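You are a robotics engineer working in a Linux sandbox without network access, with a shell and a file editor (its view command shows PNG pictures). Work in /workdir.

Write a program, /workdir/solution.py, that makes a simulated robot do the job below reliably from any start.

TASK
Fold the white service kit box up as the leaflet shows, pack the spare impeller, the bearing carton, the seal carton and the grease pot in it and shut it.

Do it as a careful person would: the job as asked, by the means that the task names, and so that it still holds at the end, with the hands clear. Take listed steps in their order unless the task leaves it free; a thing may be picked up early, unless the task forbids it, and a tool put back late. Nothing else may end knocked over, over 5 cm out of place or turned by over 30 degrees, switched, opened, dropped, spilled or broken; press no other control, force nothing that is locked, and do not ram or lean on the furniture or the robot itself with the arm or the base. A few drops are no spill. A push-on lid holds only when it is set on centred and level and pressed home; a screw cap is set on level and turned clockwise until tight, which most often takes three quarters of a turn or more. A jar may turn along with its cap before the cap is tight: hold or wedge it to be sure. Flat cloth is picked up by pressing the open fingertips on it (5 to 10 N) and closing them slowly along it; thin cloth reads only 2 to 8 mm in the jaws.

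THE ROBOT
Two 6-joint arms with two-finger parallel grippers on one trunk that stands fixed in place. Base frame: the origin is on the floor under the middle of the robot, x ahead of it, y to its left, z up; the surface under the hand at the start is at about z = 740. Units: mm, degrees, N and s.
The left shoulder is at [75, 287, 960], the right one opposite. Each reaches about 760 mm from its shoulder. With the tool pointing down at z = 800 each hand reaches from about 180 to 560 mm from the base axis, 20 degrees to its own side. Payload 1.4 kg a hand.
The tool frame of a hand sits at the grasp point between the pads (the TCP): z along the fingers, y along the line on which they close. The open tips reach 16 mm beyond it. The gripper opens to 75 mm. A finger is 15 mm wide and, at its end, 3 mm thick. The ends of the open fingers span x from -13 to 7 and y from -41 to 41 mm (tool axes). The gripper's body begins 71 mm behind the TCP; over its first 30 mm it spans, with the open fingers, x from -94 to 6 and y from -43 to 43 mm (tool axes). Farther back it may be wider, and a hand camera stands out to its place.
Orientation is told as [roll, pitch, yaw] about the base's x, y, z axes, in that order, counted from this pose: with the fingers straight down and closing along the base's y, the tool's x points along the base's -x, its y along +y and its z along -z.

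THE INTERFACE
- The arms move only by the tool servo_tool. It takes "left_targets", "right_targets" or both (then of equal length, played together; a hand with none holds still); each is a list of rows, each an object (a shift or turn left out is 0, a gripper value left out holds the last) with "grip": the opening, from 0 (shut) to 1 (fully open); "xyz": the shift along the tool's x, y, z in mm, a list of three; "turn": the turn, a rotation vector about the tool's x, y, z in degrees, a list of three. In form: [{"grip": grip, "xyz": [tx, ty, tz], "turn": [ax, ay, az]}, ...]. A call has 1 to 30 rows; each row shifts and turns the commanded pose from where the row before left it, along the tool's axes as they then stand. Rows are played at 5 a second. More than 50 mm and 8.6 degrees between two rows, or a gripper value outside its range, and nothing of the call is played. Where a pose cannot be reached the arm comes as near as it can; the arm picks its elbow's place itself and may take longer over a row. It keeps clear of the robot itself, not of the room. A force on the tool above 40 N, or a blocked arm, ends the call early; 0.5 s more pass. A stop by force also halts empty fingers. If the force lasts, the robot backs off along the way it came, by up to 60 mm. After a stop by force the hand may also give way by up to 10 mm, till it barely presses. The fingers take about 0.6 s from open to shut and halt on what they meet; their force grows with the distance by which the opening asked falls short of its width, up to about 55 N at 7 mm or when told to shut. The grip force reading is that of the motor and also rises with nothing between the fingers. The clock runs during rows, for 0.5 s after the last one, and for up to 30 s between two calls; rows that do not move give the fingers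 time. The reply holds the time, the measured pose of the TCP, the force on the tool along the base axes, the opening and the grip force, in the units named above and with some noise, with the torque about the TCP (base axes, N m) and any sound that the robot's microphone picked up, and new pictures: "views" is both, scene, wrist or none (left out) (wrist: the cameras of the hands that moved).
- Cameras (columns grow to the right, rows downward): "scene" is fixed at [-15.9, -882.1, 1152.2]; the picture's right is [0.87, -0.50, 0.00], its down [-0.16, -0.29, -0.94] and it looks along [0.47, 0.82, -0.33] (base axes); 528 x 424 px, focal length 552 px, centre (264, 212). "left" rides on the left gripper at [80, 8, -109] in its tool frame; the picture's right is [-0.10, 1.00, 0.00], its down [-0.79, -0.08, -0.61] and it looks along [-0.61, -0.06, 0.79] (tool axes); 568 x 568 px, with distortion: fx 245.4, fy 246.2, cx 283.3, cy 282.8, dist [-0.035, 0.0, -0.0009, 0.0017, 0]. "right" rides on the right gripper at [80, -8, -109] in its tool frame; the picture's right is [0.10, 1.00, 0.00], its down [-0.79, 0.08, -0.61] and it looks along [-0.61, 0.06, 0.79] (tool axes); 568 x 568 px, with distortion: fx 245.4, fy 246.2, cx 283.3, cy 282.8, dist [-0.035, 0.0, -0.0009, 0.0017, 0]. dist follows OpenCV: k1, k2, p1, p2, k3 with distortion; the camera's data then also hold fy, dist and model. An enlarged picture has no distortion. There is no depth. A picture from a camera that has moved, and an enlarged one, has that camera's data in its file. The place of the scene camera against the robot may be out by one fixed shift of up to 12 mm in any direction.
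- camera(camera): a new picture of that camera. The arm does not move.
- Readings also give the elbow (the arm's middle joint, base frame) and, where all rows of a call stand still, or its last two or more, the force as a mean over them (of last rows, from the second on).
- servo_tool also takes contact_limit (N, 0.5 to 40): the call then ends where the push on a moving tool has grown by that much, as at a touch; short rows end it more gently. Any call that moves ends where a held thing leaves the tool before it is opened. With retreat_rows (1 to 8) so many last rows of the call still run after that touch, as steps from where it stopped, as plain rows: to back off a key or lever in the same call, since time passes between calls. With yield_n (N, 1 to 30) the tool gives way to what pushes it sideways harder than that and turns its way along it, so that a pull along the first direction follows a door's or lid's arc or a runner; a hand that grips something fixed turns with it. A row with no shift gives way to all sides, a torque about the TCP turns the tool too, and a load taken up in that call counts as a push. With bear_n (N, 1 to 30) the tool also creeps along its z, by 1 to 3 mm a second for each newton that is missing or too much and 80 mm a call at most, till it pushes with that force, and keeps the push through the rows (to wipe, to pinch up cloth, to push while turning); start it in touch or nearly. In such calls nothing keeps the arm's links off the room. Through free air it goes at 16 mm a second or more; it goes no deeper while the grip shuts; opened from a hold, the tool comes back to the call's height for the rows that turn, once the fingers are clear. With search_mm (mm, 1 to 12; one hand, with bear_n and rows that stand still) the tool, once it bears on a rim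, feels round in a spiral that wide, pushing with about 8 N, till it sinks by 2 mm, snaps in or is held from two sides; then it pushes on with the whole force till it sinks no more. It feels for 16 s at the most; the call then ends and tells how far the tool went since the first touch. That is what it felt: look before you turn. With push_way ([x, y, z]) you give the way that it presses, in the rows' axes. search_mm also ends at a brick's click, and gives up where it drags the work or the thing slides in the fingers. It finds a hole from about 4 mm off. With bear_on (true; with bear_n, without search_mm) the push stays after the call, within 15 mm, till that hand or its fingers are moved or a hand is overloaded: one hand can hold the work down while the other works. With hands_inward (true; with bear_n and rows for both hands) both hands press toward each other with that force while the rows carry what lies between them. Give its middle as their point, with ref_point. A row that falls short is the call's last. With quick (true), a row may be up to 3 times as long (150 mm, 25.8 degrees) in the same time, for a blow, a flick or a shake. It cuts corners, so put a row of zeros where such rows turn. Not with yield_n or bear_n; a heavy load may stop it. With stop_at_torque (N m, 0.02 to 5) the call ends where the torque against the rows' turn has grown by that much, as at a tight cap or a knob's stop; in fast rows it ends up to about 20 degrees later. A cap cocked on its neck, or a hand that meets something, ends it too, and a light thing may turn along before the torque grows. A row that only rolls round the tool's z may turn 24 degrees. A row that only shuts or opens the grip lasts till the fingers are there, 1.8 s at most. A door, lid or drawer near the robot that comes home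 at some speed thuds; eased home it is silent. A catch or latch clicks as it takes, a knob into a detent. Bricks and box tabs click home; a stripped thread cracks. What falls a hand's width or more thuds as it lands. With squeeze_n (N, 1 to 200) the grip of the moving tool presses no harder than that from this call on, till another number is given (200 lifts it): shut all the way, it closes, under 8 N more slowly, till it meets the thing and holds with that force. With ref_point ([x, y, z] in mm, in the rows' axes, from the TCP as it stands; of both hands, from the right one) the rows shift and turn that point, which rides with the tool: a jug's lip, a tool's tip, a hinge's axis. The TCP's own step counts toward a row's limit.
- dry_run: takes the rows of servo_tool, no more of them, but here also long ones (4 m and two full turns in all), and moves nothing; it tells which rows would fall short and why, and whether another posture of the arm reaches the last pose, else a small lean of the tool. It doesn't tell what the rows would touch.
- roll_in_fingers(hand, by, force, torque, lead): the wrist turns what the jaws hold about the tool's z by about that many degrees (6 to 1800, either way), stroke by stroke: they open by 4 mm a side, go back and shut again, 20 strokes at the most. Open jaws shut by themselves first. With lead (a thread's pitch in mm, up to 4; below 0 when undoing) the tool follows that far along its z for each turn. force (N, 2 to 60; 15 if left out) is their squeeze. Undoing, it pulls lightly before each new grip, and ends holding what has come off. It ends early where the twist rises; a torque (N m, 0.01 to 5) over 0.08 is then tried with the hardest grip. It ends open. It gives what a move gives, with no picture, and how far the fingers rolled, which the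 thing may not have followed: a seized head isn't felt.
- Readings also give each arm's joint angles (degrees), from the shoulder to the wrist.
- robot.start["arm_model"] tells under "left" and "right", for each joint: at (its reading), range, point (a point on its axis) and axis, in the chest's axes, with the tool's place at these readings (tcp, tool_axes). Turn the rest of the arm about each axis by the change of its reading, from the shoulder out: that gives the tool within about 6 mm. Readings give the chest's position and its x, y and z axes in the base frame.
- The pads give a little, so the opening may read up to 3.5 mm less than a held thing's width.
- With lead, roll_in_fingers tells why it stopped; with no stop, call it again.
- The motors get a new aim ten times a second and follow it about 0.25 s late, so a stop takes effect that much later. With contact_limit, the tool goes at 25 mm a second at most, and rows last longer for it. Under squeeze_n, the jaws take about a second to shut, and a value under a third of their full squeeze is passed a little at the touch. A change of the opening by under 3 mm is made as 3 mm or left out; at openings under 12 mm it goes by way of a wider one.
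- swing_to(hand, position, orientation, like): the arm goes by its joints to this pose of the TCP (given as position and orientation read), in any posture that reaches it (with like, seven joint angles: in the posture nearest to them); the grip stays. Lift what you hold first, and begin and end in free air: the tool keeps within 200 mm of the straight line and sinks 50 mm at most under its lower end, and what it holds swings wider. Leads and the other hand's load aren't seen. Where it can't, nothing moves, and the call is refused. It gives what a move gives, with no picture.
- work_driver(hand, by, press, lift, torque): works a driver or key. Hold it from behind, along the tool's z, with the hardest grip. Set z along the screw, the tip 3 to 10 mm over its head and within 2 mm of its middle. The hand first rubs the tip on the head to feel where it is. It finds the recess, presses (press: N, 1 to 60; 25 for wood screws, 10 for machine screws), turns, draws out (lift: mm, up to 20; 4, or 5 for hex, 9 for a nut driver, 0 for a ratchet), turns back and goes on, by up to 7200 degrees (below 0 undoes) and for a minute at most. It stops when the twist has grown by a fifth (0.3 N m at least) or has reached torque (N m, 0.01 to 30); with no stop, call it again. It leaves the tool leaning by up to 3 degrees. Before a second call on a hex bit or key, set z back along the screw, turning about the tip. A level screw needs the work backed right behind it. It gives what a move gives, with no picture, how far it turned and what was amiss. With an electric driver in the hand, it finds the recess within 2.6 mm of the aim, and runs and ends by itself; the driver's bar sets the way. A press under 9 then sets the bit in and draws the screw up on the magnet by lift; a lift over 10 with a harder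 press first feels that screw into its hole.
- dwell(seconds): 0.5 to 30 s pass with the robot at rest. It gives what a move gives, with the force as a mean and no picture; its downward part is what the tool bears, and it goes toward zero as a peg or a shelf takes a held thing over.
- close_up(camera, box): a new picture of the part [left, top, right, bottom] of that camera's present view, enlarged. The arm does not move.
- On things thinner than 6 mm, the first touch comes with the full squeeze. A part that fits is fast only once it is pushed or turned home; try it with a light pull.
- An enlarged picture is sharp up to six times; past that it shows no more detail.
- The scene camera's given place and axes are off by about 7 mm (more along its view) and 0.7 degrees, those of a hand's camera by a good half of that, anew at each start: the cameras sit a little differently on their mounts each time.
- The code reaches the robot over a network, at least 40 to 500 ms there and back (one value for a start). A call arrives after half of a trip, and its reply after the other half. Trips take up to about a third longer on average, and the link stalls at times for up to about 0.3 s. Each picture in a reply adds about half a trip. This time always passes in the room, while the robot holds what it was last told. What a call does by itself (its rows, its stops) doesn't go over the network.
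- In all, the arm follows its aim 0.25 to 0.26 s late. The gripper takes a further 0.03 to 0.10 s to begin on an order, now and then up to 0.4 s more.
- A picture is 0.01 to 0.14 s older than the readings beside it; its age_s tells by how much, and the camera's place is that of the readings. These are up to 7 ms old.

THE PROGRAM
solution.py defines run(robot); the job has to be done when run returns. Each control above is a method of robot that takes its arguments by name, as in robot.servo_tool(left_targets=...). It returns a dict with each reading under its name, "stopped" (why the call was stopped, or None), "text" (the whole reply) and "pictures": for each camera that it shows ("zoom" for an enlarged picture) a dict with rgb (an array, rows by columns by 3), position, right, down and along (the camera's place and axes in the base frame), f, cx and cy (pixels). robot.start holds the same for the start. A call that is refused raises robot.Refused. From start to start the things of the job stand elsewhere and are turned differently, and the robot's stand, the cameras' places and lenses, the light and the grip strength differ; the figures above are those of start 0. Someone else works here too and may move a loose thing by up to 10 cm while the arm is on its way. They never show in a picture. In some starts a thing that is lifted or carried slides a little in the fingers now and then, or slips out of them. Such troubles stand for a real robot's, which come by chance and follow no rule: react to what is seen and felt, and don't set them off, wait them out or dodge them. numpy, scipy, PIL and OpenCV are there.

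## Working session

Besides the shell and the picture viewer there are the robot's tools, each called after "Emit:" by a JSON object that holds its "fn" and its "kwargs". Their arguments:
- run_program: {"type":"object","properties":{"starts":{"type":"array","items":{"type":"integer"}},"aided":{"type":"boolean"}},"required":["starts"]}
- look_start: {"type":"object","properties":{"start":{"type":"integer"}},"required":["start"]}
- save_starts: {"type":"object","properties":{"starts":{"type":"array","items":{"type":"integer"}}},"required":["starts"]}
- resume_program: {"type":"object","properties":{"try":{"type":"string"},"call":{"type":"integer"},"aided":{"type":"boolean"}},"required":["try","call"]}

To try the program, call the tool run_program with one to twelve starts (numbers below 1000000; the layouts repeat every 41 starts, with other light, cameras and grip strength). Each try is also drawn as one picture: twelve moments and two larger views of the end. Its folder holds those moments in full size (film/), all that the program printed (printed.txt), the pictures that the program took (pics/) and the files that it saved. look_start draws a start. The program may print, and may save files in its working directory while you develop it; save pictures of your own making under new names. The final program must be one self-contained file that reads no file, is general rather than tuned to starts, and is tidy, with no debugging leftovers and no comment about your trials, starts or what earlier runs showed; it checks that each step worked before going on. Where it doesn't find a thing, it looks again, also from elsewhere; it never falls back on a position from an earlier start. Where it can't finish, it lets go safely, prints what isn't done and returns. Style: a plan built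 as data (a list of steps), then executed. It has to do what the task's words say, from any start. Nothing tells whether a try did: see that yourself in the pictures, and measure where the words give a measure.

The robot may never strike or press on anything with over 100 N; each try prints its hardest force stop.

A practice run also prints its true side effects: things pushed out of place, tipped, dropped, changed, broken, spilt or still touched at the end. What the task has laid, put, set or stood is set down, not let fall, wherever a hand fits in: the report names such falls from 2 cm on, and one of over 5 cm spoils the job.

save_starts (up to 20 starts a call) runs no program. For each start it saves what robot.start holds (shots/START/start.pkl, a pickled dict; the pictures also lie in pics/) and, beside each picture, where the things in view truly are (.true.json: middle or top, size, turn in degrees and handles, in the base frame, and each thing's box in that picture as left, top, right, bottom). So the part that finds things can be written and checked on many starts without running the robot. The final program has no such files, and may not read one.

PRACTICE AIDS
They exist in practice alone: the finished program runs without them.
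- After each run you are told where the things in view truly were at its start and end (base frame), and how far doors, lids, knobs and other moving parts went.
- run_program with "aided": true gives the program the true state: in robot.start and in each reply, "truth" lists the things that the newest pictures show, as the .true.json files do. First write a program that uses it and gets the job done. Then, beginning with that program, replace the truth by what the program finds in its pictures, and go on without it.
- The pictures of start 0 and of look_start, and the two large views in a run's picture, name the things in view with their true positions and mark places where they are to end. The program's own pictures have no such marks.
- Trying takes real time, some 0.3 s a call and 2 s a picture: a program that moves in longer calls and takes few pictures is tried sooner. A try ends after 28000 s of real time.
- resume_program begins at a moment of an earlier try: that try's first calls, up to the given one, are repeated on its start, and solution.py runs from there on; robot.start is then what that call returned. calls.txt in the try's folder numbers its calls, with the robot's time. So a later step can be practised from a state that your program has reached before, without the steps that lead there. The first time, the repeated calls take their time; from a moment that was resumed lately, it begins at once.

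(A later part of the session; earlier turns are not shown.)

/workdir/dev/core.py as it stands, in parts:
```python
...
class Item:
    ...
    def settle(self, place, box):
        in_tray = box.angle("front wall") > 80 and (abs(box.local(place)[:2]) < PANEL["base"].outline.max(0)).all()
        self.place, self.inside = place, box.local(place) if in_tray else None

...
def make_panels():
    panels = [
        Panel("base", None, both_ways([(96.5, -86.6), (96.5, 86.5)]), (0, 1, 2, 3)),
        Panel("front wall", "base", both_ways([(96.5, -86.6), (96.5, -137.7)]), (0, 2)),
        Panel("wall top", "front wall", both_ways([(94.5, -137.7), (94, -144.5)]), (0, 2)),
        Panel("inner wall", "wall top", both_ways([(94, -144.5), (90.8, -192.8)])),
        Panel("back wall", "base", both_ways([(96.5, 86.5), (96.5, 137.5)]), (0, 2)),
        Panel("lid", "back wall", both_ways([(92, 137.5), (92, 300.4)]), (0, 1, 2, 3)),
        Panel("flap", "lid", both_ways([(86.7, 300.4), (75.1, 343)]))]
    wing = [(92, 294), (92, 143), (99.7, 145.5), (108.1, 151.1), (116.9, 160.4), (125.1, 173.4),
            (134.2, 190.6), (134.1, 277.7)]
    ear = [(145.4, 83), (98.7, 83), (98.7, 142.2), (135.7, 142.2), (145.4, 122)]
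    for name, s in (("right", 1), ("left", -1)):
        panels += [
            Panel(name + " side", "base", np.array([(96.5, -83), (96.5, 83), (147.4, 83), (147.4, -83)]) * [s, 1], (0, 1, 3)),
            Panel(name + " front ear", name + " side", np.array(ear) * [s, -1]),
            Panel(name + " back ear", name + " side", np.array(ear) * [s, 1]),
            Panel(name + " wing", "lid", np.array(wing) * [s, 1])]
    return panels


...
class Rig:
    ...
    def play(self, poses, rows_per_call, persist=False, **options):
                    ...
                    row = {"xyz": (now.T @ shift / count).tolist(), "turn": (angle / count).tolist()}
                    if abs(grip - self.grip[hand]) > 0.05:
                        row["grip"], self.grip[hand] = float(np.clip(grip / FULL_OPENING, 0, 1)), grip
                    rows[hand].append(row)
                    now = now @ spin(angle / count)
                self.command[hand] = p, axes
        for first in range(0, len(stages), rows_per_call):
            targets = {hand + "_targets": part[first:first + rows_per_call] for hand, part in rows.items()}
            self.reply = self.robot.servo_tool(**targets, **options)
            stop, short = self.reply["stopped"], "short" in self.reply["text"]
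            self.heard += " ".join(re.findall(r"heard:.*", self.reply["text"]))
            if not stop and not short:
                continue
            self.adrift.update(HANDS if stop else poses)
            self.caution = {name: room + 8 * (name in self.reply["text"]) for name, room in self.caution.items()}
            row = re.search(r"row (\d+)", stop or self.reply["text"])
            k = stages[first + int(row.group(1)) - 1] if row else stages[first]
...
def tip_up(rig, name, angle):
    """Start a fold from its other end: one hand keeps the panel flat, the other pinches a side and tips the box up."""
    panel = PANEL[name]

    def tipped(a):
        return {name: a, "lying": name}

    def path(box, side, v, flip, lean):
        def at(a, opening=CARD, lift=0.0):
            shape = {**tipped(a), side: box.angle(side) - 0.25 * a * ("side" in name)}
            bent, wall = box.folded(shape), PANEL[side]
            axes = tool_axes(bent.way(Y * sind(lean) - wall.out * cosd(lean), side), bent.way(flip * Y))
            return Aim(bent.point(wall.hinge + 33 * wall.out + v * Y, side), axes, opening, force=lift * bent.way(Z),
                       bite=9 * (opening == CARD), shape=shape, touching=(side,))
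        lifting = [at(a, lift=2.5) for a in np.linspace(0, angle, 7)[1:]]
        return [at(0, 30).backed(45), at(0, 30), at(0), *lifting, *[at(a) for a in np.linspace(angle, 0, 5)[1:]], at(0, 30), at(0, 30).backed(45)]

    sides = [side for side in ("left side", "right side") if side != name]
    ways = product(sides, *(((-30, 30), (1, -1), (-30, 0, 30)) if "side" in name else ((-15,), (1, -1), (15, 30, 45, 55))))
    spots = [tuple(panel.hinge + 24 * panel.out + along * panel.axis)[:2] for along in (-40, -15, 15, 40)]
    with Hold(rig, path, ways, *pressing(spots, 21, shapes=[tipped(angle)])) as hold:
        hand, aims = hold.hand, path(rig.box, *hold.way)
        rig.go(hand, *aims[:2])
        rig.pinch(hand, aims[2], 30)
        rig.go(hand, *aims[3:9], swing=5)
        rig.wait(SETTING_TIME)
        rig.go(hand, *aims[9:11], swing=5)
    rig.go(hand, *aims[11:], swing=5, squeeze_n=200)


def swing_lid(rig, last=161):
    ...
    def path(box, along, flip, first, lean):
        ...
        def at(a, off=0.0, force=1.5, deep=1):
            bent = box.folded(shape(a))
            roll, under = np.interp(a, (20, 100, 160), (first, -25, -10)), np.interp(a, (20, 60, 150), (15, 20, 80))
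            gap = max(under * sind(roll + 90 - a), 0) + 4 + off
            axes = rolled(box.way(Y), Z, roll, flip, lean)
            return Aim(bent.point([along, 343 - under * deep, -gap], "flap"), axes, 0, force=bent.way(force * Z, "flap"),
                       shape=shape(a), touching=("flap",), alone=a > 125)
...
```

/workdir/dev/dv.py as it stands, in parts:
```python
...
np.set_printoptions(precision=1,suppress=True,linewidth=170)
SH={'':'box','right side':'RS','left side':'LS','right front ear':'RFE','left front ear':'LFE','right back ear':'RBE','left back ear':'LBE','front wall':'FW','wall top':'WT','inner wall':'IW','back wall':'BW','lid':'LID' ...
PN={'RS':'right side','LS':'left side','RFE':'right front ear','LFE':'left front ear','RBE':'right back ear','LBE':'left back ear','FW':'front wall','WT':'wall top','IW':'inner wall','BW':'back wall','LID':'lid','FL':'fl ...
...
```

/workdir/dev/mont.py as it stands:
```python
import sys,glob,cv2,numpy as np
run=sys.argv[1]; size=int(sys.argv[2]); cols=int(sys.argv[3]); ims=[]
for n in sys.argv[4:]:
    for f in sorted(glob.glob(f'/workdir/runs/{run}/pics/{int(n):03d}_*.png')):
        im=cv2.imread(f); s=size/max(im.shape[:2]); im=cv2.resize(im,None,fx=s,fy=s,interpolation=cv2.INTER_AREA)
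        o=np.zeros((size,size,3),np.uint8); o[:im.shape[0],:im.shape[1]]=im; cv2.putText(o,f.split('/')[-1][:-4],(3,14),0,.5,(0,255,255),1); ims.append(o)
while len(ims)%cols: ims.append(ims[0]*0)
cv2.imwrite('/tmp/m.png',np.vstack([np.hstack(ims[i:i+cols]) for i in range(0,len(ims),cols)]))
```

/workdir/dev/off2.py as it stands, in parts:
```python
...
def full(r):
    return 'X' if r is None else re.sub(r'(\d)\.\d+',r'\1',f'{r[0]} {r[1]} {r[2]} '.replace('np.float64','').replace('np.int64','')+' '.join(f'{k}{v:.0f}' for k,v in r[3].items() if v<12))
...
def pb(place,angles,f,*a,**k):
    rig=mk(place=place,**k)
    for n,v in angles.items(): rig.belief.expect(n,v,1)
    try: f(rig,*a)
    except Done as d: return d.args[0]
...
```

View /workdir/runs/088_start75/film.png

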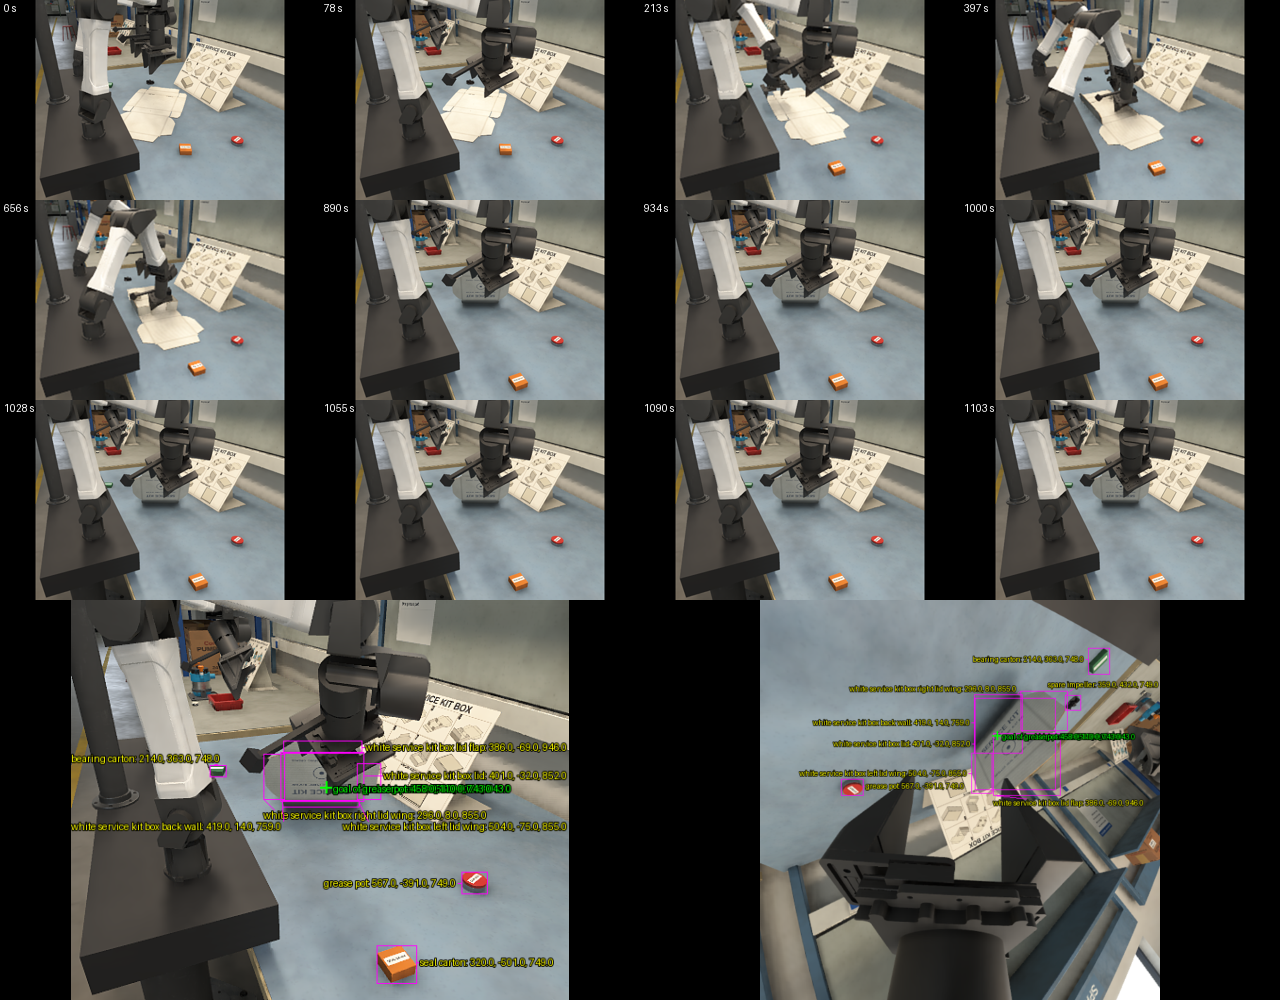

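```bash
cd /workdir; for r in runs/08[1257]_*; do awk -v R=$(basename $r) '/^STEP/{f=($0~/fold the back wall/)} f&&/ swing_lid | __exit__ /{ if (match($0,/box[-0-9,]+/)) b=b" "substr($0,RSTART+3,RLENGTH-3)} f&&/^  pair/{p=$0} f&&/^SEEN/{last=$0} f&&/^SAYS/{b=b" SAYS"} END{if(p) print R,substr(p,8,60),b,"|",last}' $r/log.txt; done | sed 's/,741//g' | cut -c1-260
```

```text
081_start1 ('right', (-45, -1, -40, 0), ((45, -40), 90, 0.1, -0.8))  415,31,175,0 | SEEN 610 t1444 s0.90 BW=49 IW=92/98 LID=41 RFE=90/94 @415,31,175 d-15,-2,-1
081_start12 ('right', (45, -1, -40, 0), ((45, -40), 135, -0.2, -0.4))  415,-16,744,160,1 420,-6,157,0 440,28,149,0 | SEEN 402 t893 s0.79 BW=48 LID=40 WT=85/80 @440,28,149 d-2,1,-0
081_start13 ('right', (-45, -1, -40, 0), ((45, -40), 90, -0.2, -0.8))  425,-10,161,0 433,26,170,0 | SEEN 386 t928 s0.88 BW=48 LID=40 WT=81/88 @433,26,170 d-11,5,1
081_start17 ('right', (45, -1, -40, 0), ((45, -40), 135, -0.2, -0.4))  420,-19,160,0 424,-11,158,0 434,11,152,0 | SEEN 400 t897 s0.79 BW=48 IW=95/88 LID=40 RFE=90/94 @434,11,152 d-4,4,0
081_start19 ('right', (-45, -1, -40, 0), ((45, -40), 90, 0.1, -0.8))  420,-7,163,0 425,14,170,0 | SEEN 439 t936 s0.85 BW=48 IW=101/88 LID=39 RFE=90/94 WT=78/84 @425,14,170 d-3,-5,-1
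081_start20 ('right', (-45, -1, -40, 0), ((45, -40), 90, 0.1, -0.8))  420,2,167,0 | SEEN 427 t996 s0.91 BW=48 LID=40 RFE=90/94 @420,2,167 d-1,-1,-0
081_start27 ('right', (-45, -1, -40, 0), ((45, -40), 90, -0.2, -0.8))  428,-9,161,0 434,19,170,0 | SEEN 476 t1048 s0.89 BW=48 LID=40 WT=82/89 @434,19,170 d-5,4,0
081_start30 ('left', (45, 1, -40, 0), ((-45, -40), 270, 0.1, 0.8))  428,-25,13,0 | SEEN 430 t982 s0.87 BW=49 LFE=90/95 LID=41 @428,-25,13 d-12,-1,0
081_start32 ('left', (45, 1, -40, -30), ((-45, -25), 270, 0.1, 0.8))  408,-99,7,0 | SEEN 790 t1826 s0.88 BW=49 LID=42 WT=83/89 @408,-99,7 d-17,1,-0
081_start35 ('right', (-45, -1, -40, 0), ((45, -40), 90, 0.1, -0.8))  426,3,157,0 434,38,166,0 | SEEN 524 t1190 s0.90 BW=48 IW=100/87 LID=39 WT=79/86 @434,38,166 d6,-6,-1
081_start4 ('left', (45, 1, -40, 0), ((-45, -40), 270, 0.1, 0.8))  SAYS SAYS 432,-14,16,0 | SEEN 459 t988 s0.82 BW=48 LFE=90/94 LID=41 WT=79/88 @432,-14,16 d-15,0,-1
081_start9 ('right', (-45, -1, -40, 0), ((45, -40), 90, -0.2, -0.8))  420,-20,742,153,0 421,-18,154,0 420,-12,159,0 | SEEN 467 t1004 s0.76 BW=49 LID=44 WT=80/88 @420,-12,159 d6,10,1
085_start0 ('right', (0, -1, -40, 0), ((45, -40), 90, 0.1, -0.8))  428,46,161,0 | SEEN 446 t983 s0.85 BW=49 LID=41 @428,46,161 d-2,3,0
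085_start10 ('right', (0, -1, -40, 0), ((45, -40), 135, -0.2, -0.4))  406,-14,160,0 420,20,160,0 | SEEN 556 t1239 s0.78 BW=49 IW=97/85 LID=42 WT=82/87 @420,20,160 d8,3,0
085_start11 ('right', (-45, -1, -40, 0), ((45, -40), 90, 0.1, -0.8))  425,6,169,0 | SEEN 468 t1144 s0.87 BW=49 IW=94/99 LID=41 RFE=90/94 WT=85/90 @425,6,169 d-2,-1,-1
085_start14 ('right', (45, -1, -40, 0), ((45, -40), 135, -0.2, -0.4))  441,7,152,0 | SEEN 452 t1050 s0.80 BW=49 IW=92/98 LID=42 @441,7,152 d-9,2,1
085_start2 ('left', (45, 1, -40, 0), ((-45, -40), 270, 0.1, 0.8))  SAYS SAYS 436,-3,22,0 438,-7,22,0 436,-5,22,0 442,-22,14,0 | SEEN 528 t1197 s0.84 BW=49 LID=42 WT=80/88 @442,-22,14 d-10,0,0
085_start3 ('right', (-45, -1, -40, 0), ((45, -40), 90, -0.2, -0.8))  415,-8,742,161,0 421,22,170,0 | SEEN 446 t1018 s0.92 BW=48 IW=98/86 LID=41 WT=81/87 @421,22,170 d1,2,0
085_start30 ('left', (45, 1, -40, 0), ((-45, -40), 270, 0.1, 0.8))  426,-30,13,0 | SEEN 393 t893 s0.88 BW=48 IW=99/82 LFE=90/95 LID=40 WT=80/89 @426,-30,13 d-13,-1,-0
085_start5 ('right', (-45, -1, -40, 0), ((45, -40), 90, -0.2, -0.8))  419,-22,160,0 428,-1,166,0 | SEEN 469 t1082 s0.85 BW=48 IW=96/87 LID=39 RFE=90/94 WT=83/87 @428,-1,166 d-4,9,2
085_start7 ('right', (45, -1, -40, 0), ((45, -40), 135, -0.2, -0.4))  439,9,153,0 | SEEN 390 t857 s0.78 BW=49 LID=41 WT=79/88 @439,9,153 d-10,1,0
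085_start8 ('right', (0, -1, -40, 0), ((45, -40), 90, 0.1, -0.8))  425,45,160,0 | SEEN 418 t952 s0.83 BW=49 IW=90/98 LID=41 RFE=90/94 @425,45,160 d2,1,0
085_start9 ('right', (-45, -1, -40, 0), ((45, -40), 90, -0.2, -0.8))  412,-25,160,0 417,-8,167,0 | SEEN 396 t864 s0.88 BW=49 LID=42 WT=81/88 @417,-8,167 d3,7,0
087_start10 ('right', (45, -1, -40, 0), ((45, -40), 135, -0.2, -0.4))  408,-18,742,161,0 427,15,152,0 | SEEN 536 t1167 s0.79 BW=48 IW=100/93 LID=36 @427,15,152 d7,1,-0
087_start14 ('right', (0, -1, -40, 0), ((0, -40), 135, -0.2, -0.4))  427,-16,160,0 444,30,161,0 SAYS | SEEN 571 t1210 s0.82 BW=48 IW=95/99 LID=38 WT=84/89 @444,30,161 d-9,1,0
087_start15 ('right', (45, -1, -40, 0), ((45, -40), 135, -0.2, -0.4))  431,-14,158,0 489,99,154,0 491,101,155,0 SAYS | SEEN 524 t1255 s0.90 BW=45 IW=96/88 LID=29 RFE=90/94 @491,101,155 d-11,3,1
087_start16 ('right', (45, -1, -40, 0), ((45, -40), 135, -0.2, -0.4))  421,-20,161,0 440,14,151,0 | SEEN 473 t994 s0.84 BW=48 LID=38 RFE=90/94 WT=82/89 @440,14,151 d-3,3,1
087_start18 ('right', (45, -1, -40, 0), ((45, -40), 135, -0.2, -0.4))  441,19,153,0 | SEEN 420 t923 s0.77 BW=48 IW=96/88 LID=38 WT=83/87 @441,19,153 d-8,-3,-1
087_start21 ('right', (45, -1, -40, 0), ((45, -40), 135, -0.2, -0.4))  417,-10,742,161,0 460,48,145,0 | SEEN 427 t896 s0.85 BW=47 IW=94/100 LID=34 WT=85/91 @460,48,145 d2,-3,0
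087_start22 ('right', (-45, -1, -40, 0), ((45, -25), 180, 0.1, -0.4))  429,6,172,0 421,84,-175,0 | SEEN 413 t876 s0.87 BW=47 IW=94/89 LBE=90/86 LID=33 RFE=90/94 @421,84,-175 d-7,-5,-1
087_start23 ('left', (0, 1, -40, 0), ((0, -40), 225, -0.2, 0.4))  412,24,743,21,1 413,22,21,0 434,-22,21,0 | SEEN 425 t1055 s0.77 BW=48 IW=98/92 LFE=90/95 LID=38 @434,-22,21 d6,-6,-1
087_start24 ('right', (0, -1, -40, 0), ((0, -40), 135, -0.2, -0.4))  424,-15,742,161,0 439,32,162,0 | SEEN 446 t925 s0.85 BW=48 IW=94/99 LID=38 WT=85/91 @439,32,162 d-5,-4,-1
087_start25 ('right', (45, -1, -40, 0), ((45, -40), 135, -0.2, -0.4))  419,-10,161,0 437,27,152,0 | SEEN 481 t1015 s0.75 BW=47 LID=36 @437,27,152 d0,-4,-1
087_start26 ('right', (45, -1, -40, 0), ((0, -40), 135, -0.2, -0.4))  440,7,150,0 | SEEN 400 t912 s0.80 BW=48 LID=38 WT=82/89 @440,7,150 d-7,7,1
087_start6 ('right', (0, -1, -40, 0), ((0, -40), 135, -0.2, -0.4))  435,59,161,0 | SEEN 522 t1169 s0.85 BW=48 IW=90/107 LID=38 RFE=90/94 WT=90/82 @435,59,161 d-5,-6,-1
```

```bash
cd /workdir; awk '/^STEP/{f=($0~/fold the back wall/)} f' runs/087_start14/log.txt | cut -c1-170; awk '$2>840 && $2<900' runs/088_start75/calls.txt | tr '\n' ';' | sed 's/ s / /g; s/servo_tool/S/g'; ls runs/088_start75/pics | grep png | tr '\n' ' ' | cut -c1900-2700
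```

```text
STEP 532 fold the back wall up
  pair ('right', (0, -1, -40, 0), ((0, -40), 135, -0.2, -0.4))
533 travel r@3,354,84 e3,0,-1 r0,-1,-0 F-1,0,-0 w0/40
535 travel l@-2,-51,74 e0,7,-5 r0,0,-1 F-4,0,-0 w0/40
536 land l@2,-42,11 e2,-2,-2 r-1,-1,0 F1,0,-0 w0/40
537 land l@0,-41,7 e0,-1,4 r-1,0,0 F-1,1,-7 w0/41
538 land l@0,-43,5 e0,-2,-1 r-2,0,0 F-1,-2,-13 w0/40
541 swing_lid r@-1,1,174 e-1,-9,2 r-2,0,-0 F-1,-1,1 w0/40 box427,-16,741,160,0 FL=1 LID=34
542 __exit__ l@-7,-64,81 e-5,-4,-2 r-2,1,-0 F0,-1,1 w0/40
543 travel l@238,-276,262 e-1,0,2 r0,0,-1 F2,1,-0 w75/0 FL=-1 BW=90
544 swing_lid r@-1,-34,97 e-1,-4,-2 r-1,0,-0 F-3,-3,-1 w0/39 LID=69
546 swing_lid r@-6,148,260 e-6,-2,4 r-1,1,-0 F0,0,0 w0/39 box444,30,741,161,0 LID=38 BW=48
547 travel r@32,329,262 e0,0,2 r0,0,-0 F3,-1,-1 w75/0
SEEN 559 t1210 s0.33 BW=48/90 IW=95/99 LID=38/35 WT=84/89 @444,30,161 d-28,-49,0
SAYS 559 fold the back wall up: the box can't be made out
SEEN 571 t1210 s0.82 BW=48 IW=95/99 LID=38 WT=84/89 @444,30,161 d-9,1,0
411 845.7 S;412 845.8 camera;413 850.1 S;414 851.7 S;415 853.0 S;416 854.2 S;417 854.3 camera;418 861.2 S;419 862.8 S;420 865.2 S;421 869.2 S;422 871.1 S;423 876.7 dwell;424 880.3 S;425 884.3 S;426 884.4 close_up;427 884.5 close_up;428 886.5 camera;429 886.6 camera;430 886.8 camera;431 887.1 close_up;432 887.2 close_up;433 889.0 camera;434 889.2 camera;435 889.5 camera;436 891.2 close_up;437 891.4 close_up;438 893.4 close_up;439 893.6 close_up;440 895.7 camera;441 895.8 camera;442 896.0 camera;443 896.3 close_up;444 896.4 close_up;445 898.2 camera;446 898.4 camera;447 898.5 camera;g 500_zoom.png 501_left.png 502_right.png 503_scene.png 504_zoom.png 505_zoom.png 506_left.png 507_right.png 508_scene.png 509_zoom.png 510_zoom.png 511_zoom.png 512_zoom.png 513_left.png 514_right.png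 515_scene.png 516_zoom.png 517_zoom.png 518_left.png 519_right.png 520_scene.png 521_zoom.png 522_zoom.png 523_zoom.png 524_zoom.png 525_left.png 526_right.png 527_scene.png 528_zoom.png 529_zoom.png 530_left.png 531_right.png 532_scene.png 533_zoom.png 534_zoom.png 535_zoom.png 536_zoom.png 537_left.png 538_right.png 539_scene.png 540_zoom.png 541_zoom.png 542_left.png 543_right.png 544_scene.png 545_zoom.png 546_zoom.png 547_zoom.png 548_zoom.png 549_left.png 550_right.png 551_scene.png 552_zoom.png 553_zoom.png 554_left.png 555_right.png 556_scene.png 557_zoom.png 558_zoom.png 559_zoom.png
```

```bash
cd /workdir; for r in runs/08[57]_*; do awk -v R=$(basename $r) '/^STEP/{f=($0~/shut the lid/)} f&&/^  pair/&&/\), \(-?[0-9]+, -?1, -?[0-9]+\)\)/{printf "\n%s %s",R,substr($0,8); n=0; g=1} g&&/ (land|shut_lid) /{n++; if(n>=3&&n<=4) printf " | %s %s %s %s",$3,$4,$6,$7; if(n==4) g=0} f&&/^ODD/{printf " ODD"}' $r/log.txt; done | sed "s/'right', //; s/'left', //" | cut -c1-200; echo; awk '/^STEP/{f=($0~/shut the lid/)} f' runs/087_start26/log.txt | head -14 | cut -c1-170
```

```text
085_start0 ((0, -1, 0, -30), (0, 1, -20)) | l@-23,-65,81 e0,1,-1 F0,1,-2 w27/0 | r@-1,177,90 e-1,-5,-2 F-3,0,-0 w0/40
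085_start11 ((30, -1, 0, -30), (25, 1, 0)) | l@25,-78,52 e-1,0,-0 F0,0,-5 w27/1 | r@28,184,92 e-2,-1,-3 F0,0,-1 w0/41
085_start14 ((0, -1, 0, -30), (0, 1, -20)) | l@-1,-77,51 e-1,0,-1 F0,-1,-5 w27/2 | r@2,178,83 e2,-2,-4 F2,0,1 w0/43
085_start14 ((30, -1, 0, -30), (25, 1, 0)) | l@26,-77,52 e0,0,-1 F0,0,-3 w27/1 | r@30,162,74 e0,-4,-5 F-2,-1,-0 w0/39
085_start14 ((30, -1, 0, -30), (25, 1, 0)) | l@26,-76,51 e0,0,-2 F1,0,-3 w27/0 | r@29,169,74 e-1,-2,-3 F-1,-1,-2 w0/42
085_start14 ((30, -1, 0, -30), (25, 1, 0)) | l@26,-77,51 e0,0,-2 F-1,0,-4 w27/1 | r@29,167,73 e-1,-2,-2 F-1,1,-0 w0/42
085_start14 ((30, -1, 0, -30), (25, 1, 0)) | l@25,-76,51 e0,0,-1 F0,-1,-4 w27/0 | r@29,166,71 e-1,-4,-4 F-2,0,0 w0/41
085_start14 ((30, -1, 0, -30), (25, 1, 0)) | l@24,-76,51 e0,1,-1 F-3,2,-5 w27/1 | r@26,166,73 e-4,-3,-2 F-3,1,-1 w0/42
085_start2 ((-30, 1, 0, -30), (-25, -1, 0)) | r@-26,-80,52 e1,-1,-1 F0,-1,-4 w28/2 | l@-28,176,82 e2,-2,-8 F-3,-1,-0 w0/39
085_start3 ((0, -1, 0, -30), (0, 1, -20)) | l@-1,-77,52 e-1,1,-1 F0,0,-5 w27/1 | r@-1,176,89 e-1,-3,-2 F-2,0,0 w0/39
085_start30 ((0, 1, 0, -30), (0, -1, 0)) | r@0,-71,80 e0,1,-0 F1,-1,-2 w27/0 | l@1,177,92 e1,-3,-1 F-3,0,1 w0/44
085_start5 ((-30, -1, 0, -30), (0, 1, -20)) | l@2,-76,51 e0,1,-1 F1,0,-4 w27/2 | r@-32,183,96 e-2,-3,-3 F-3,1,-1 w0/42
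085_start7 ((30, -1, 0, -30), (25, 1, 0)) | l@28,-73,70 e0,-3,-9 F1,0,0 w27/0 | r@27,179,90 e-3,0,-1 F2,-2,0 w0/44
085_start8 ((30, -1, 0, -30), (25, 1, 0)) | l@28,-67,53 e0,3,-3 F2,-1,-2 w28/1 | r@28,180,91 e-2,0,-0 F-2,1,-0 w0/43
085_start9 ((0, -1, 0, -30), (0, 1, -20)) | l@1,-76,49 e-2,-1,-1 F-2,4,-10 w28/5 | r@-1,176,88 e-1,-2,-0 F-3,1,-1 w0/39
087_start10 ((-30, -1, 0, -30), (-25, 1, -20)) | l@-27,-79,56 e-1,0,-1 F0,-3,0 w40/1 | l@-29,-80,53 e-4,-2,-1 F-2,0,-1 w27/2
087_start14 ((-30, -1, 0, -30), (-25, 1, -20)) | l@-26,-79,53 e0,0,-1 F-2,-1,-4 w40/2 | l@-27,-79,52 e-2,-1,-2 F0,0,-2 w28/2
087_start15 ((-30, -1, 0, -30), (-25, 1, -20)) | l@-26,-75,49 e-1,1,-2 F0,-2,-5 w40/2 | l@-27,-79,50 e-2,-1,-4 F1,0,-2 w28/5
087_start16 ((0, -1, 0, -30), (-25, 1, 0)) | l@-22,-76,52 e0,0,-1 F2,0,-2 w40/1 | l@-22,-77,51 e3,1,-3 F-1,0,-1 w27/1
087_start18 ((-30, -1, 0, -30), (0, 1, -20)) | l@1,-77,53 e0,-1,-0 F0,0,-4 w40/2 | l@1,-77,52 e1,1,-2 F0,-2,-1 w28/1
087_start21 ((-30, -1, 0, -30), (-25, 1, -20)) | l@-25,-79,51 e-1,0,-1 F0,-1,-5 w40/1 | l@-26,-79,51 e-1,-1,-3 F0,-2,-2 w26/7
087_start22 ((-30, -1, 0, -30), (0, 1, -20)) | l@-4,-77,52 e-3,1,-1 F-2,0,-3 w40/2 | l@-4,-78,51 e-4,0,-3 F0,-1,-0 w27/1
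087_start22 ((30, -1, 0, -30), (0, 1, -20)) | l@-4,-79,55 e-1,0,0 F-3,1,-6 w40/1 | l@-5,-78,54 e-5,0,0 F2,-1,-1 w27/2
087_start23 ((0, 1, 0, -30), (25, -1, 0)) | r@25,-78,54 e0,0,-0 F0,0,-4 w40/1 | r@25,-78,53 e0,0,-1 F-2,-1,-2 w27/2
087_start24 ((0, -1, 0, -30), (-25, 1, -20)) | l@-24,-78,51 e0,0,-1 F0,-1,-5 w40/2 | l@-24,-80,51 e1,-2,-3 F0,0,-1 w27/2 ODD ODD
087_start24 ((0, -1, 0, -30), (-25, 1, -20)) | l@-24,-77,50 e-1,1,-1 F-1,0,-3 w40/1 | l@-24,-80,50 e1,-2,-4 F-2,0,-2 w26/7
087_start25 ((-30, -1, 0, -30), (-25, 1, 0)) | l@-21,-76,51 e0,0,-2 F4,0,-2 w40/2 | l@-21,-79,50 e4,-1,-4 F-1,-1,-0 w28/2
087_start26 ((-30, -1, 0, -30), (0, 1, -20)) | l@2,-74,51 e0,2,-2 F1,1,-3 w40/1 ODD | l@-3,-79,34 e0,0,0 F-1,0,-3 w26/10
087_start26 ((-30, -1, 0, -30), (0, 1, -20)) | l@1,-78,52 e-1,0,-1 F0,0,-4 w41/1 ODD | l@-2,-80,35 e0,0,0 F0,-1,-1 w27/2
087_start26 ((-30, -1, 0, -30), (0, 1, -20)) | l@2,-77,52 e0,0,-0 F1,-1,-5 w40/1 ODD | l@-3,-79,35 e0,0,0 F0,0,-2 w27/1
087_start26 ((-30, -1, 0, -30), (0, 1, -20)) | l@2,-77,52 e0,0,-1 F0,1,-5 w41/1 ODD | l@-2,-79,35 e0,0,0 F0,0,-2 w26/8
087_start26 ((-30, -1, 0, -30), (0, 1, -20)) | l@2,-77,53 e0,0,-0 F1,-1,-4 w40/2 | l@2,-77,53 e2,1,-1 F-1,0,-2 w27/1
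087_start6 ((30, -1, 0, -30), (0, 1, 0)) | l@3,-74,49 e0,1,-2 F0,-1,-4 w41/2 | l@3,-74,48 e3,4,-6 F0,-2,-2 w28/5

STEP 614 shut the lid
  pair ('right', (-30, -1, 0, -30), (0, 1, -20))
615 travel r@-30,225,115 e0,-1,-2 r1,-1,0 F-2,1,0 w0/44
617 travel l@0,-77,112 e0,1,-2 r0,-1,-0 F1,0,-1 w40/0
618 land l@3,-78,60 e3,0,-4 r0,-1,0 F1,0,-1 w40/0
619 land l@2,-76,52 e2,2,-2 r0,-1,0 F0,-1,-3 w40/1
620 land l@2,-74,51 e0,2,-2 r0,0,0 F1,1,-3 w40/1
ODD 622 stopped in row 3 (left hand): the held thing left the tool; the commanded pose is now the measured one []
622 shut_lid l@-3,-79,34 e0,0,0 r0,0,0 F-1,0,-3 w26/10 box392,13,745,-177,2 sea434,-19,757,92,2 gre342,-20,756,79,2
SAYS 622 shut the lid: stopped in row 3 (left hand): the held thing left the tool; the commanded pose is now the measured one
623 let_go l@-3,-80,34 e0,-1,0 r0,0,0 F0,1,-4 w26/10 r@-33,223,114 e0,0,-1 r0,0,-0 F0,0,-1 w0/45
624 let_go r@-33,224,111 e0,1,-3 r0,0,-0 F0,-1,-0 w14/0
625 let_go r@-34,260,151 e-1,-1,-3 r0,0,0 F-1,1,0 w14/0
626 let_go l@-2,-80,34 e2,0,-0 r0,0,-0 F0,-1,-1 w40/0 box392,13,741,-177,0 LID=30 sea434,-19,752,92,0 gre343,-20,752,79,0
```

```bash
cd /workdir; ls runs/087_start15/obs | grep -E '^05[0-2]' | tr '\n' ' '; echo; sed -n 1,60p dev/off2.py; sed -n 1,40p dev/vb.py; python3 dev/mont.py 088_start75 400 3 470 471 472 473 474 475 476 477 478 479 480 481 482 483 484 485 486 487 488 489 490 491 492 493 494 495 496 497 498 499 500 501 502 503 >/dev/null; ls runs/088_start75/pics | grep png | tr '\n' ' ' | cut -c1500-1950
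```

```text
0502.pkl 0507.pkl 0512.pkl 0514.pkl 0519.pkl 0524.pkl 
"""offline feasibility scans"""
import sys; sys.path.insert(0,'/workdir/dev')
from core import *
import core,pickle,time
np.set_printoptions(precision=1,suppress=True,linewidth=170)
class Done(Exception): pass
class FakeRobot:
    start=pickle.load(open('/workdir/shots/0/start.pkl','rb'))
def least(s,hand,aims): return {k:float(v.min()) for k,v in s.margins(hand,aims,s.box).items()}
class OffRig(Rig):
    def choose(s,path,ways):
        b=s.rank(path,ways); raise Done((b[0].score,b[0].hand,b[0].way,least(s,b[0].hand,b[0].aims)) if b else None)
    def choose_pair(s,path,ways,helping,helps,m):
        try: h,w,hp=Rig.choose_pair(s,path,ways,helping,helps,m)
        except Trouble: raise Done(None)
        a=path(s.box,*w); b=helping(s.box,*hp); gap=arm_room(s.sweep(h,[x for x in a if not x.alone]),s.sweep(other(h),b))-LEAST_GAP
        d={**least(s,h,a),**{'H'+k:v for k,v in least(s,other(h),b).items()},'gap':gap/2,'twist':float(m(stacked(a),stacked(b[:1]))[0])}
        raise Done((soft_min(d.values()),h,(w,hp),d))
def mk(edge=187,leaf=(720,0,0),place=(400,0,180),cls=OffRig):
    rig=mk.base.get(cls) or mk.base.setdefault(cls,cls(FakeRobot)); rig=copy(rig); rig.belief=Belief(); rig.items=deepcopy(KIT)
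    rig.bench=Bench(edge,np.array(leaf,float)); rig.belief.x[PLACE]=place; return rig
mk.base={}
def walk(rig):
    core.find_stance=lambda rig,st: (9,st.stance)
    for st in make_plan(rig):
        yield st
        for k,v in st.likely.items(): rig.belief.expect(k,v,1)
def pr(rig,st,place):
    r=copy(rig); r.belief=deepcopy(rig.belief); r.belief.x[PLACE]=place
    try: st.action(r,*st.arguments)
    except Done as d: return d.args[0]
def br(r):
    if r is None: return 'X'.ljust(8)
    k=min(r[3],key=r[3].get); return f'{r[1][0]}{r[3][k]:.0f}{k[:4]}'.ljust(8)
def full(r):
    return 'X' if r is None else re.sub(r'(\d)\.\d+',r'\1',f'{r[0]} {r[1]} {r[2]} '.replace('np.float64','').replace('np.int64','')+' '.join(f'{k}{v:.0f}' for k,v in r[3].items() if v<12))
class Dg(OffRig):
    def one(s,path,ways,hands):
        out=[]
        for hand in hands:
            best=None
            for w in ways:
                m=s.margins(hand,path(s.box,*w),s.box); sc=soft_min(v.min() for v in m.values())
                if best is None or sc>best[0]: best=(round(sc),hand[0],w,{k:(round(v.min()),int(v.argmin())) for k,v in m.items() if v.min()<10})
            out.append(best)
        return out
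    def choose(s,path,ways): raise Done(s.one(path,list(ways),HANDS))
    def choose_pair(s,path,ways,helping,helps,m): raise Done(s.one(path,list(ways),HANDS)+['H']+s.one(helping,list(helps)[::3],HANDS))
def dg(place,angles,f,*a,**k):
    rig=mk(place=place,cls=Dg,**k)
    for n,v in angles.items(): rig.belief.expect(n,v,1)
    try: f(rig,*a)
    except Done as d: print(place,str(d.args[0]).replace('np.float64',''))
def pb(place,angles,f,*a,**k):
    rig=mk(place=place,**k)
    for n,v in angles.items(): rig.belief.expect(n,v,1)
    try: f(rig,*a)
    except Done as d: return d.args[0]
if __name__=='__main__':
    rig=mk(edge=int(sys.argv[2]) if len(sys.argv)>2 else 187); which=eval(sys.argv[1])
"""offline fit_box on saved observations: vb.py GLOB"""
from dv import *
import glob
seen=None
for f in sorted(glob.glob('/workdir/runs/'+sys.argv[1]+'*/obs/[0-9]*.pkl')):
    if len(sys.argv)>2 and not any(c in f for c in sys.argv[2:]): continue
    belief,views,before,unsure,T=pickle.load(open(f,'rb')); views=[big(v) for v in views]; before=Box(before.place,before.angles); t0=time.time()
    key=(f[:-8],str(T))
    if key==seen: continue
    seen=key
    share,b=fit_box(belief,views,before,unsure); B=b.box; o=[]
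    for k,v in sorted(T.items()):
        if k=='box': o.append('d'+f0(change_to(Box((v[0],v[1],v[3]),B.angles),B.place)))
        elif PN[k] in unsure or abs(B.angle(PN[k])-v)>4: o.append(f'{k}={v:.0f}/{B.angle(PN[k]):.0f}')
    bad=share<.68 or any(abs(B.angle(PN[k])-v)>4.5 for k,v in T.items() if PN.get(k) in unsure)
    if bad or len(sys.argv)>2: print(f.split('/')[3][4:],f[-8:-4],f's{share:.2f}',*o,f'{time.time()-t0:.1f}s',flush=True)
    cv2.imwrite('/workdir/view/a.png',np.hstack([overlay(v,None) for v in views]))
g 446_left.png 457_zoom.png 458_zoom.png 460_right.png 465_right.png 475_zoom.png 476_zoom.png 477_left.png 478_right.png 479_scene.png 480_zoom.png 481_zoom.png 482_left.png 483_right.png 484_scene.png 485_zoom.png 486_zoom.png 487_zoom.png 488_zoom.png 489_left.png 490_right.png 491_scene.png 492_zoom.png 493_zoom.png 494_left.png 495_right.png 496_scene.png 497_zoom.png 498_zoom.png 499_zoom.png 500_zoom.png 501_left.png 502_right.png 503_scene
```

```bash
cd /workdir; python3 dev/mont.py 088_start75 400 3 475 476 479 477 478 480 481 485 486
```

```text
(no output)
```

View /tmp/m.png

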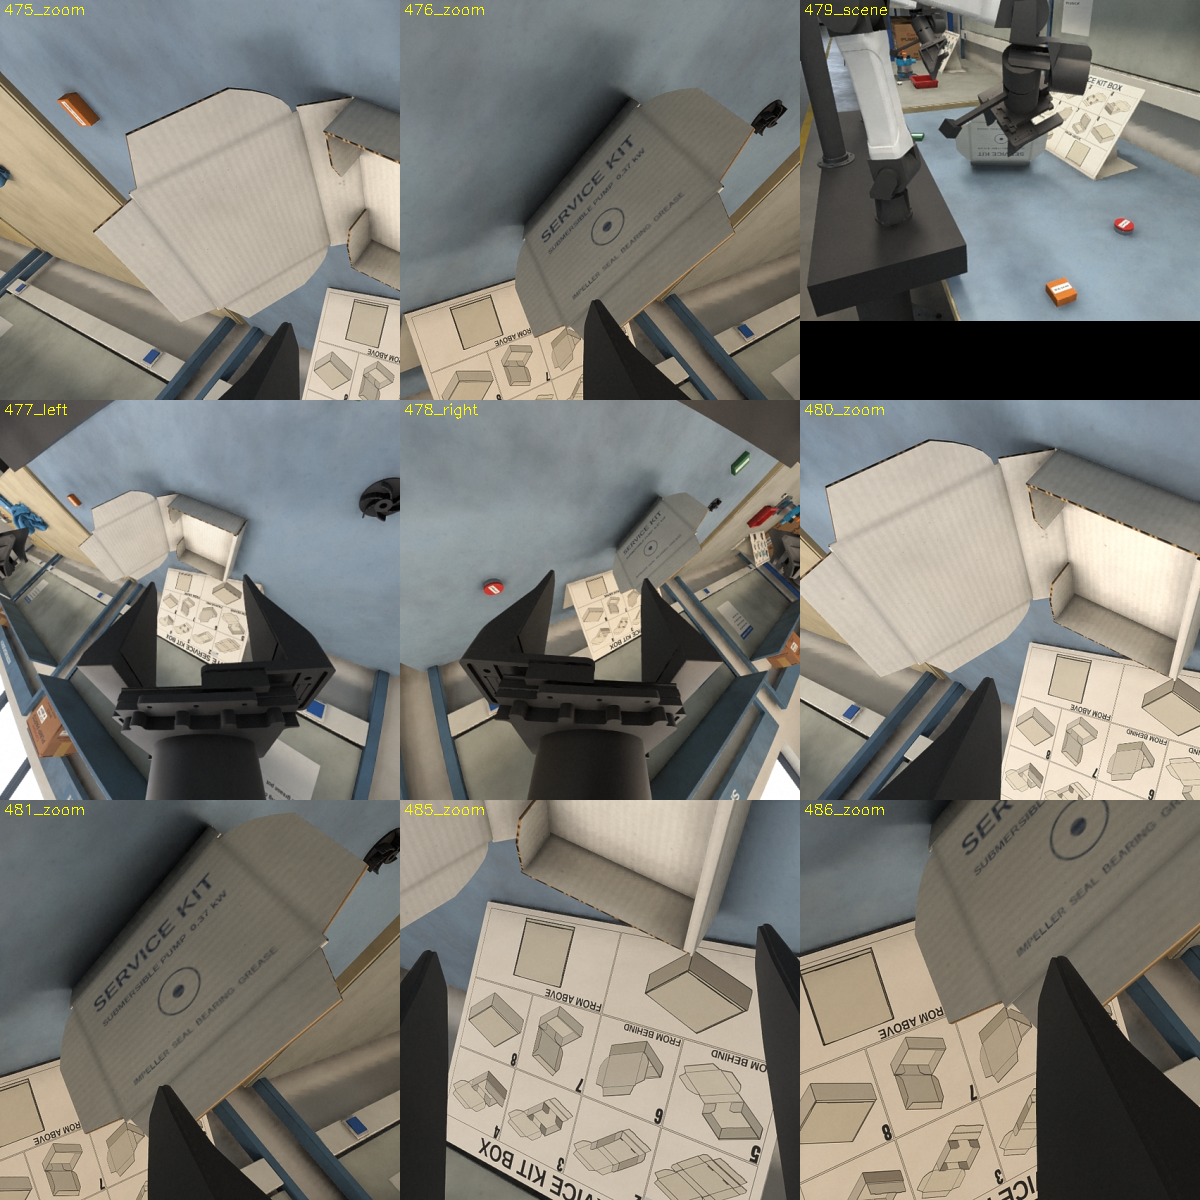

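```bash
cd /workdir; cat > /tmp/t1.py <<'E'
from off2 import *
import inspect as I
src=I.getsource(core.swing_lid)
A={'left side':89,'right side':89,'left front ear':90,'right front ear':90,'left back ear':90,'right back ear':90,'front wall':90,'wall top':82,'inner wall':97,'back wall':24}
for rel,und in ((125,'(20, 60, 150), (15, 20, 80)'),(135,'(20, 60, 150), (15, 20, 80)'),(140,'(20, 60, 150), (15, 20, 80)'),(135,'(20, 60, 130, 160), (15, 20, 45, 80)'),(145,'(20, 60, 150), (15, 20, 80)')):
    s=src.replace('125',str(rel)).replace('(20, 60, 150), (15, 20, 80)',und); d={}; exec(s,core.__dict__,d)
    for place in ((415,-20,160),(415,10,160),(425,-20,153),(405,-40,167),(415,-20,175)):
        print(rel,und[-12:],place,full(pb(place,A,d['swing_lid'])),flush=True)
E
cd dev; cp /tmp/t1.py t1.py; time python3 t1.py
```

```text
125 (15, 20, 80) (415, -20, 160) 2 right ((0, -1, -40, 0), ((0, -40), 135, -0, -0)) gap7
125 (15, 20, 80) (415, 10, 160) 3 right ((0, -1, -40, 0), ((0, -40), 135, -0, -0)) gap7
125 (15, 20, 80) (425, -20, 153) 2 right ((0, -1, -40, 0), ((45, -40), 135, -0, -0)) gap7
125 (15, 20, 80) (405, -40, 167) 2 right ((-45, -1, -40, 0), ((45, -25), 180, 0, -0)) Hlag9 Hcard10
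125 (15, 20, 80) (415, -20, 175) 2 right ((-45, -1, -40, -30), ((45, -25), 180, 0, -0)) Hlag11 Hcard11 gap7
135 (15, 20, 80) (415, -20, 160) -5 right ((-45, -1, -40, 0), ((45, -40), 135, 0, -0)) Hlag-2 Hcard-1
135 (15, 20, 80) (415, 10, 160) -4 right ((-45, -1, -40, 0), ((45, -40), 135, 0, -0)) joints10 Hlag2 Hcard-1
135 (15, 20, 80) (425, -20, 153) X
135 (15, 20, 80) (405, -40, 167) -2 right ((45, -1, -40, 0), ((45, -40), 135, -0, -0)) Hcard-1
135 (15, 20, 80) (415, -20, 175) -5 right ((0, -1, -40, -30), ((-45, -25), 135, 0, -0)) Hlag-1 Hcard-0
140 (15, 20, 80) (415, -20, 160) X
140 (15, 20, 80) (415, 10, 160) X
140 (15, 20, 80) (425, -20, 153) X
140 (15, 20, 80) (405, -40, 167) X
140 (15, 20, 80) (415, -20, 175) X
135  20, 45, 80) (415, -20, 160) -5 right ((-45, -1, -40, 0), ((45, -40), 135, 0, -0)) Hlag-2 Hcard-1
135  20, 45, 80) (415, 10, 160) -4 right ((-45, -1, -40, 0), ((45, -40), 135, 0, -0)) joints10 Hlag2 Hcard-1
135  20, 45, 80) (425, -20, 153) X
135  20, 45, 80) (405, -40, 167) -3 right ((45, -1, -40, 0), ((45, -40), 135, -0, -0)) Hcard-1 gap10
135  20, 45, 80) (415, -20, 175) -5 right ((0, -1, -40, -30), ((-45, -25), 135, 0, -0)) Hlag-1 Hcard-0 gap10
145 (15, 20, 80) (415, -20, 160) X
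145 (15, 20, 80) (415, 10, 160) X
145 (15, 20, 80) (425, -20, 153) X
145 (15, 20, 80) (405, -40, 167) X
145 (15, 20, 80) (415, -20, 175) X
real	0m9.034s
user	0m8.630s
sys	0m0.470s
```

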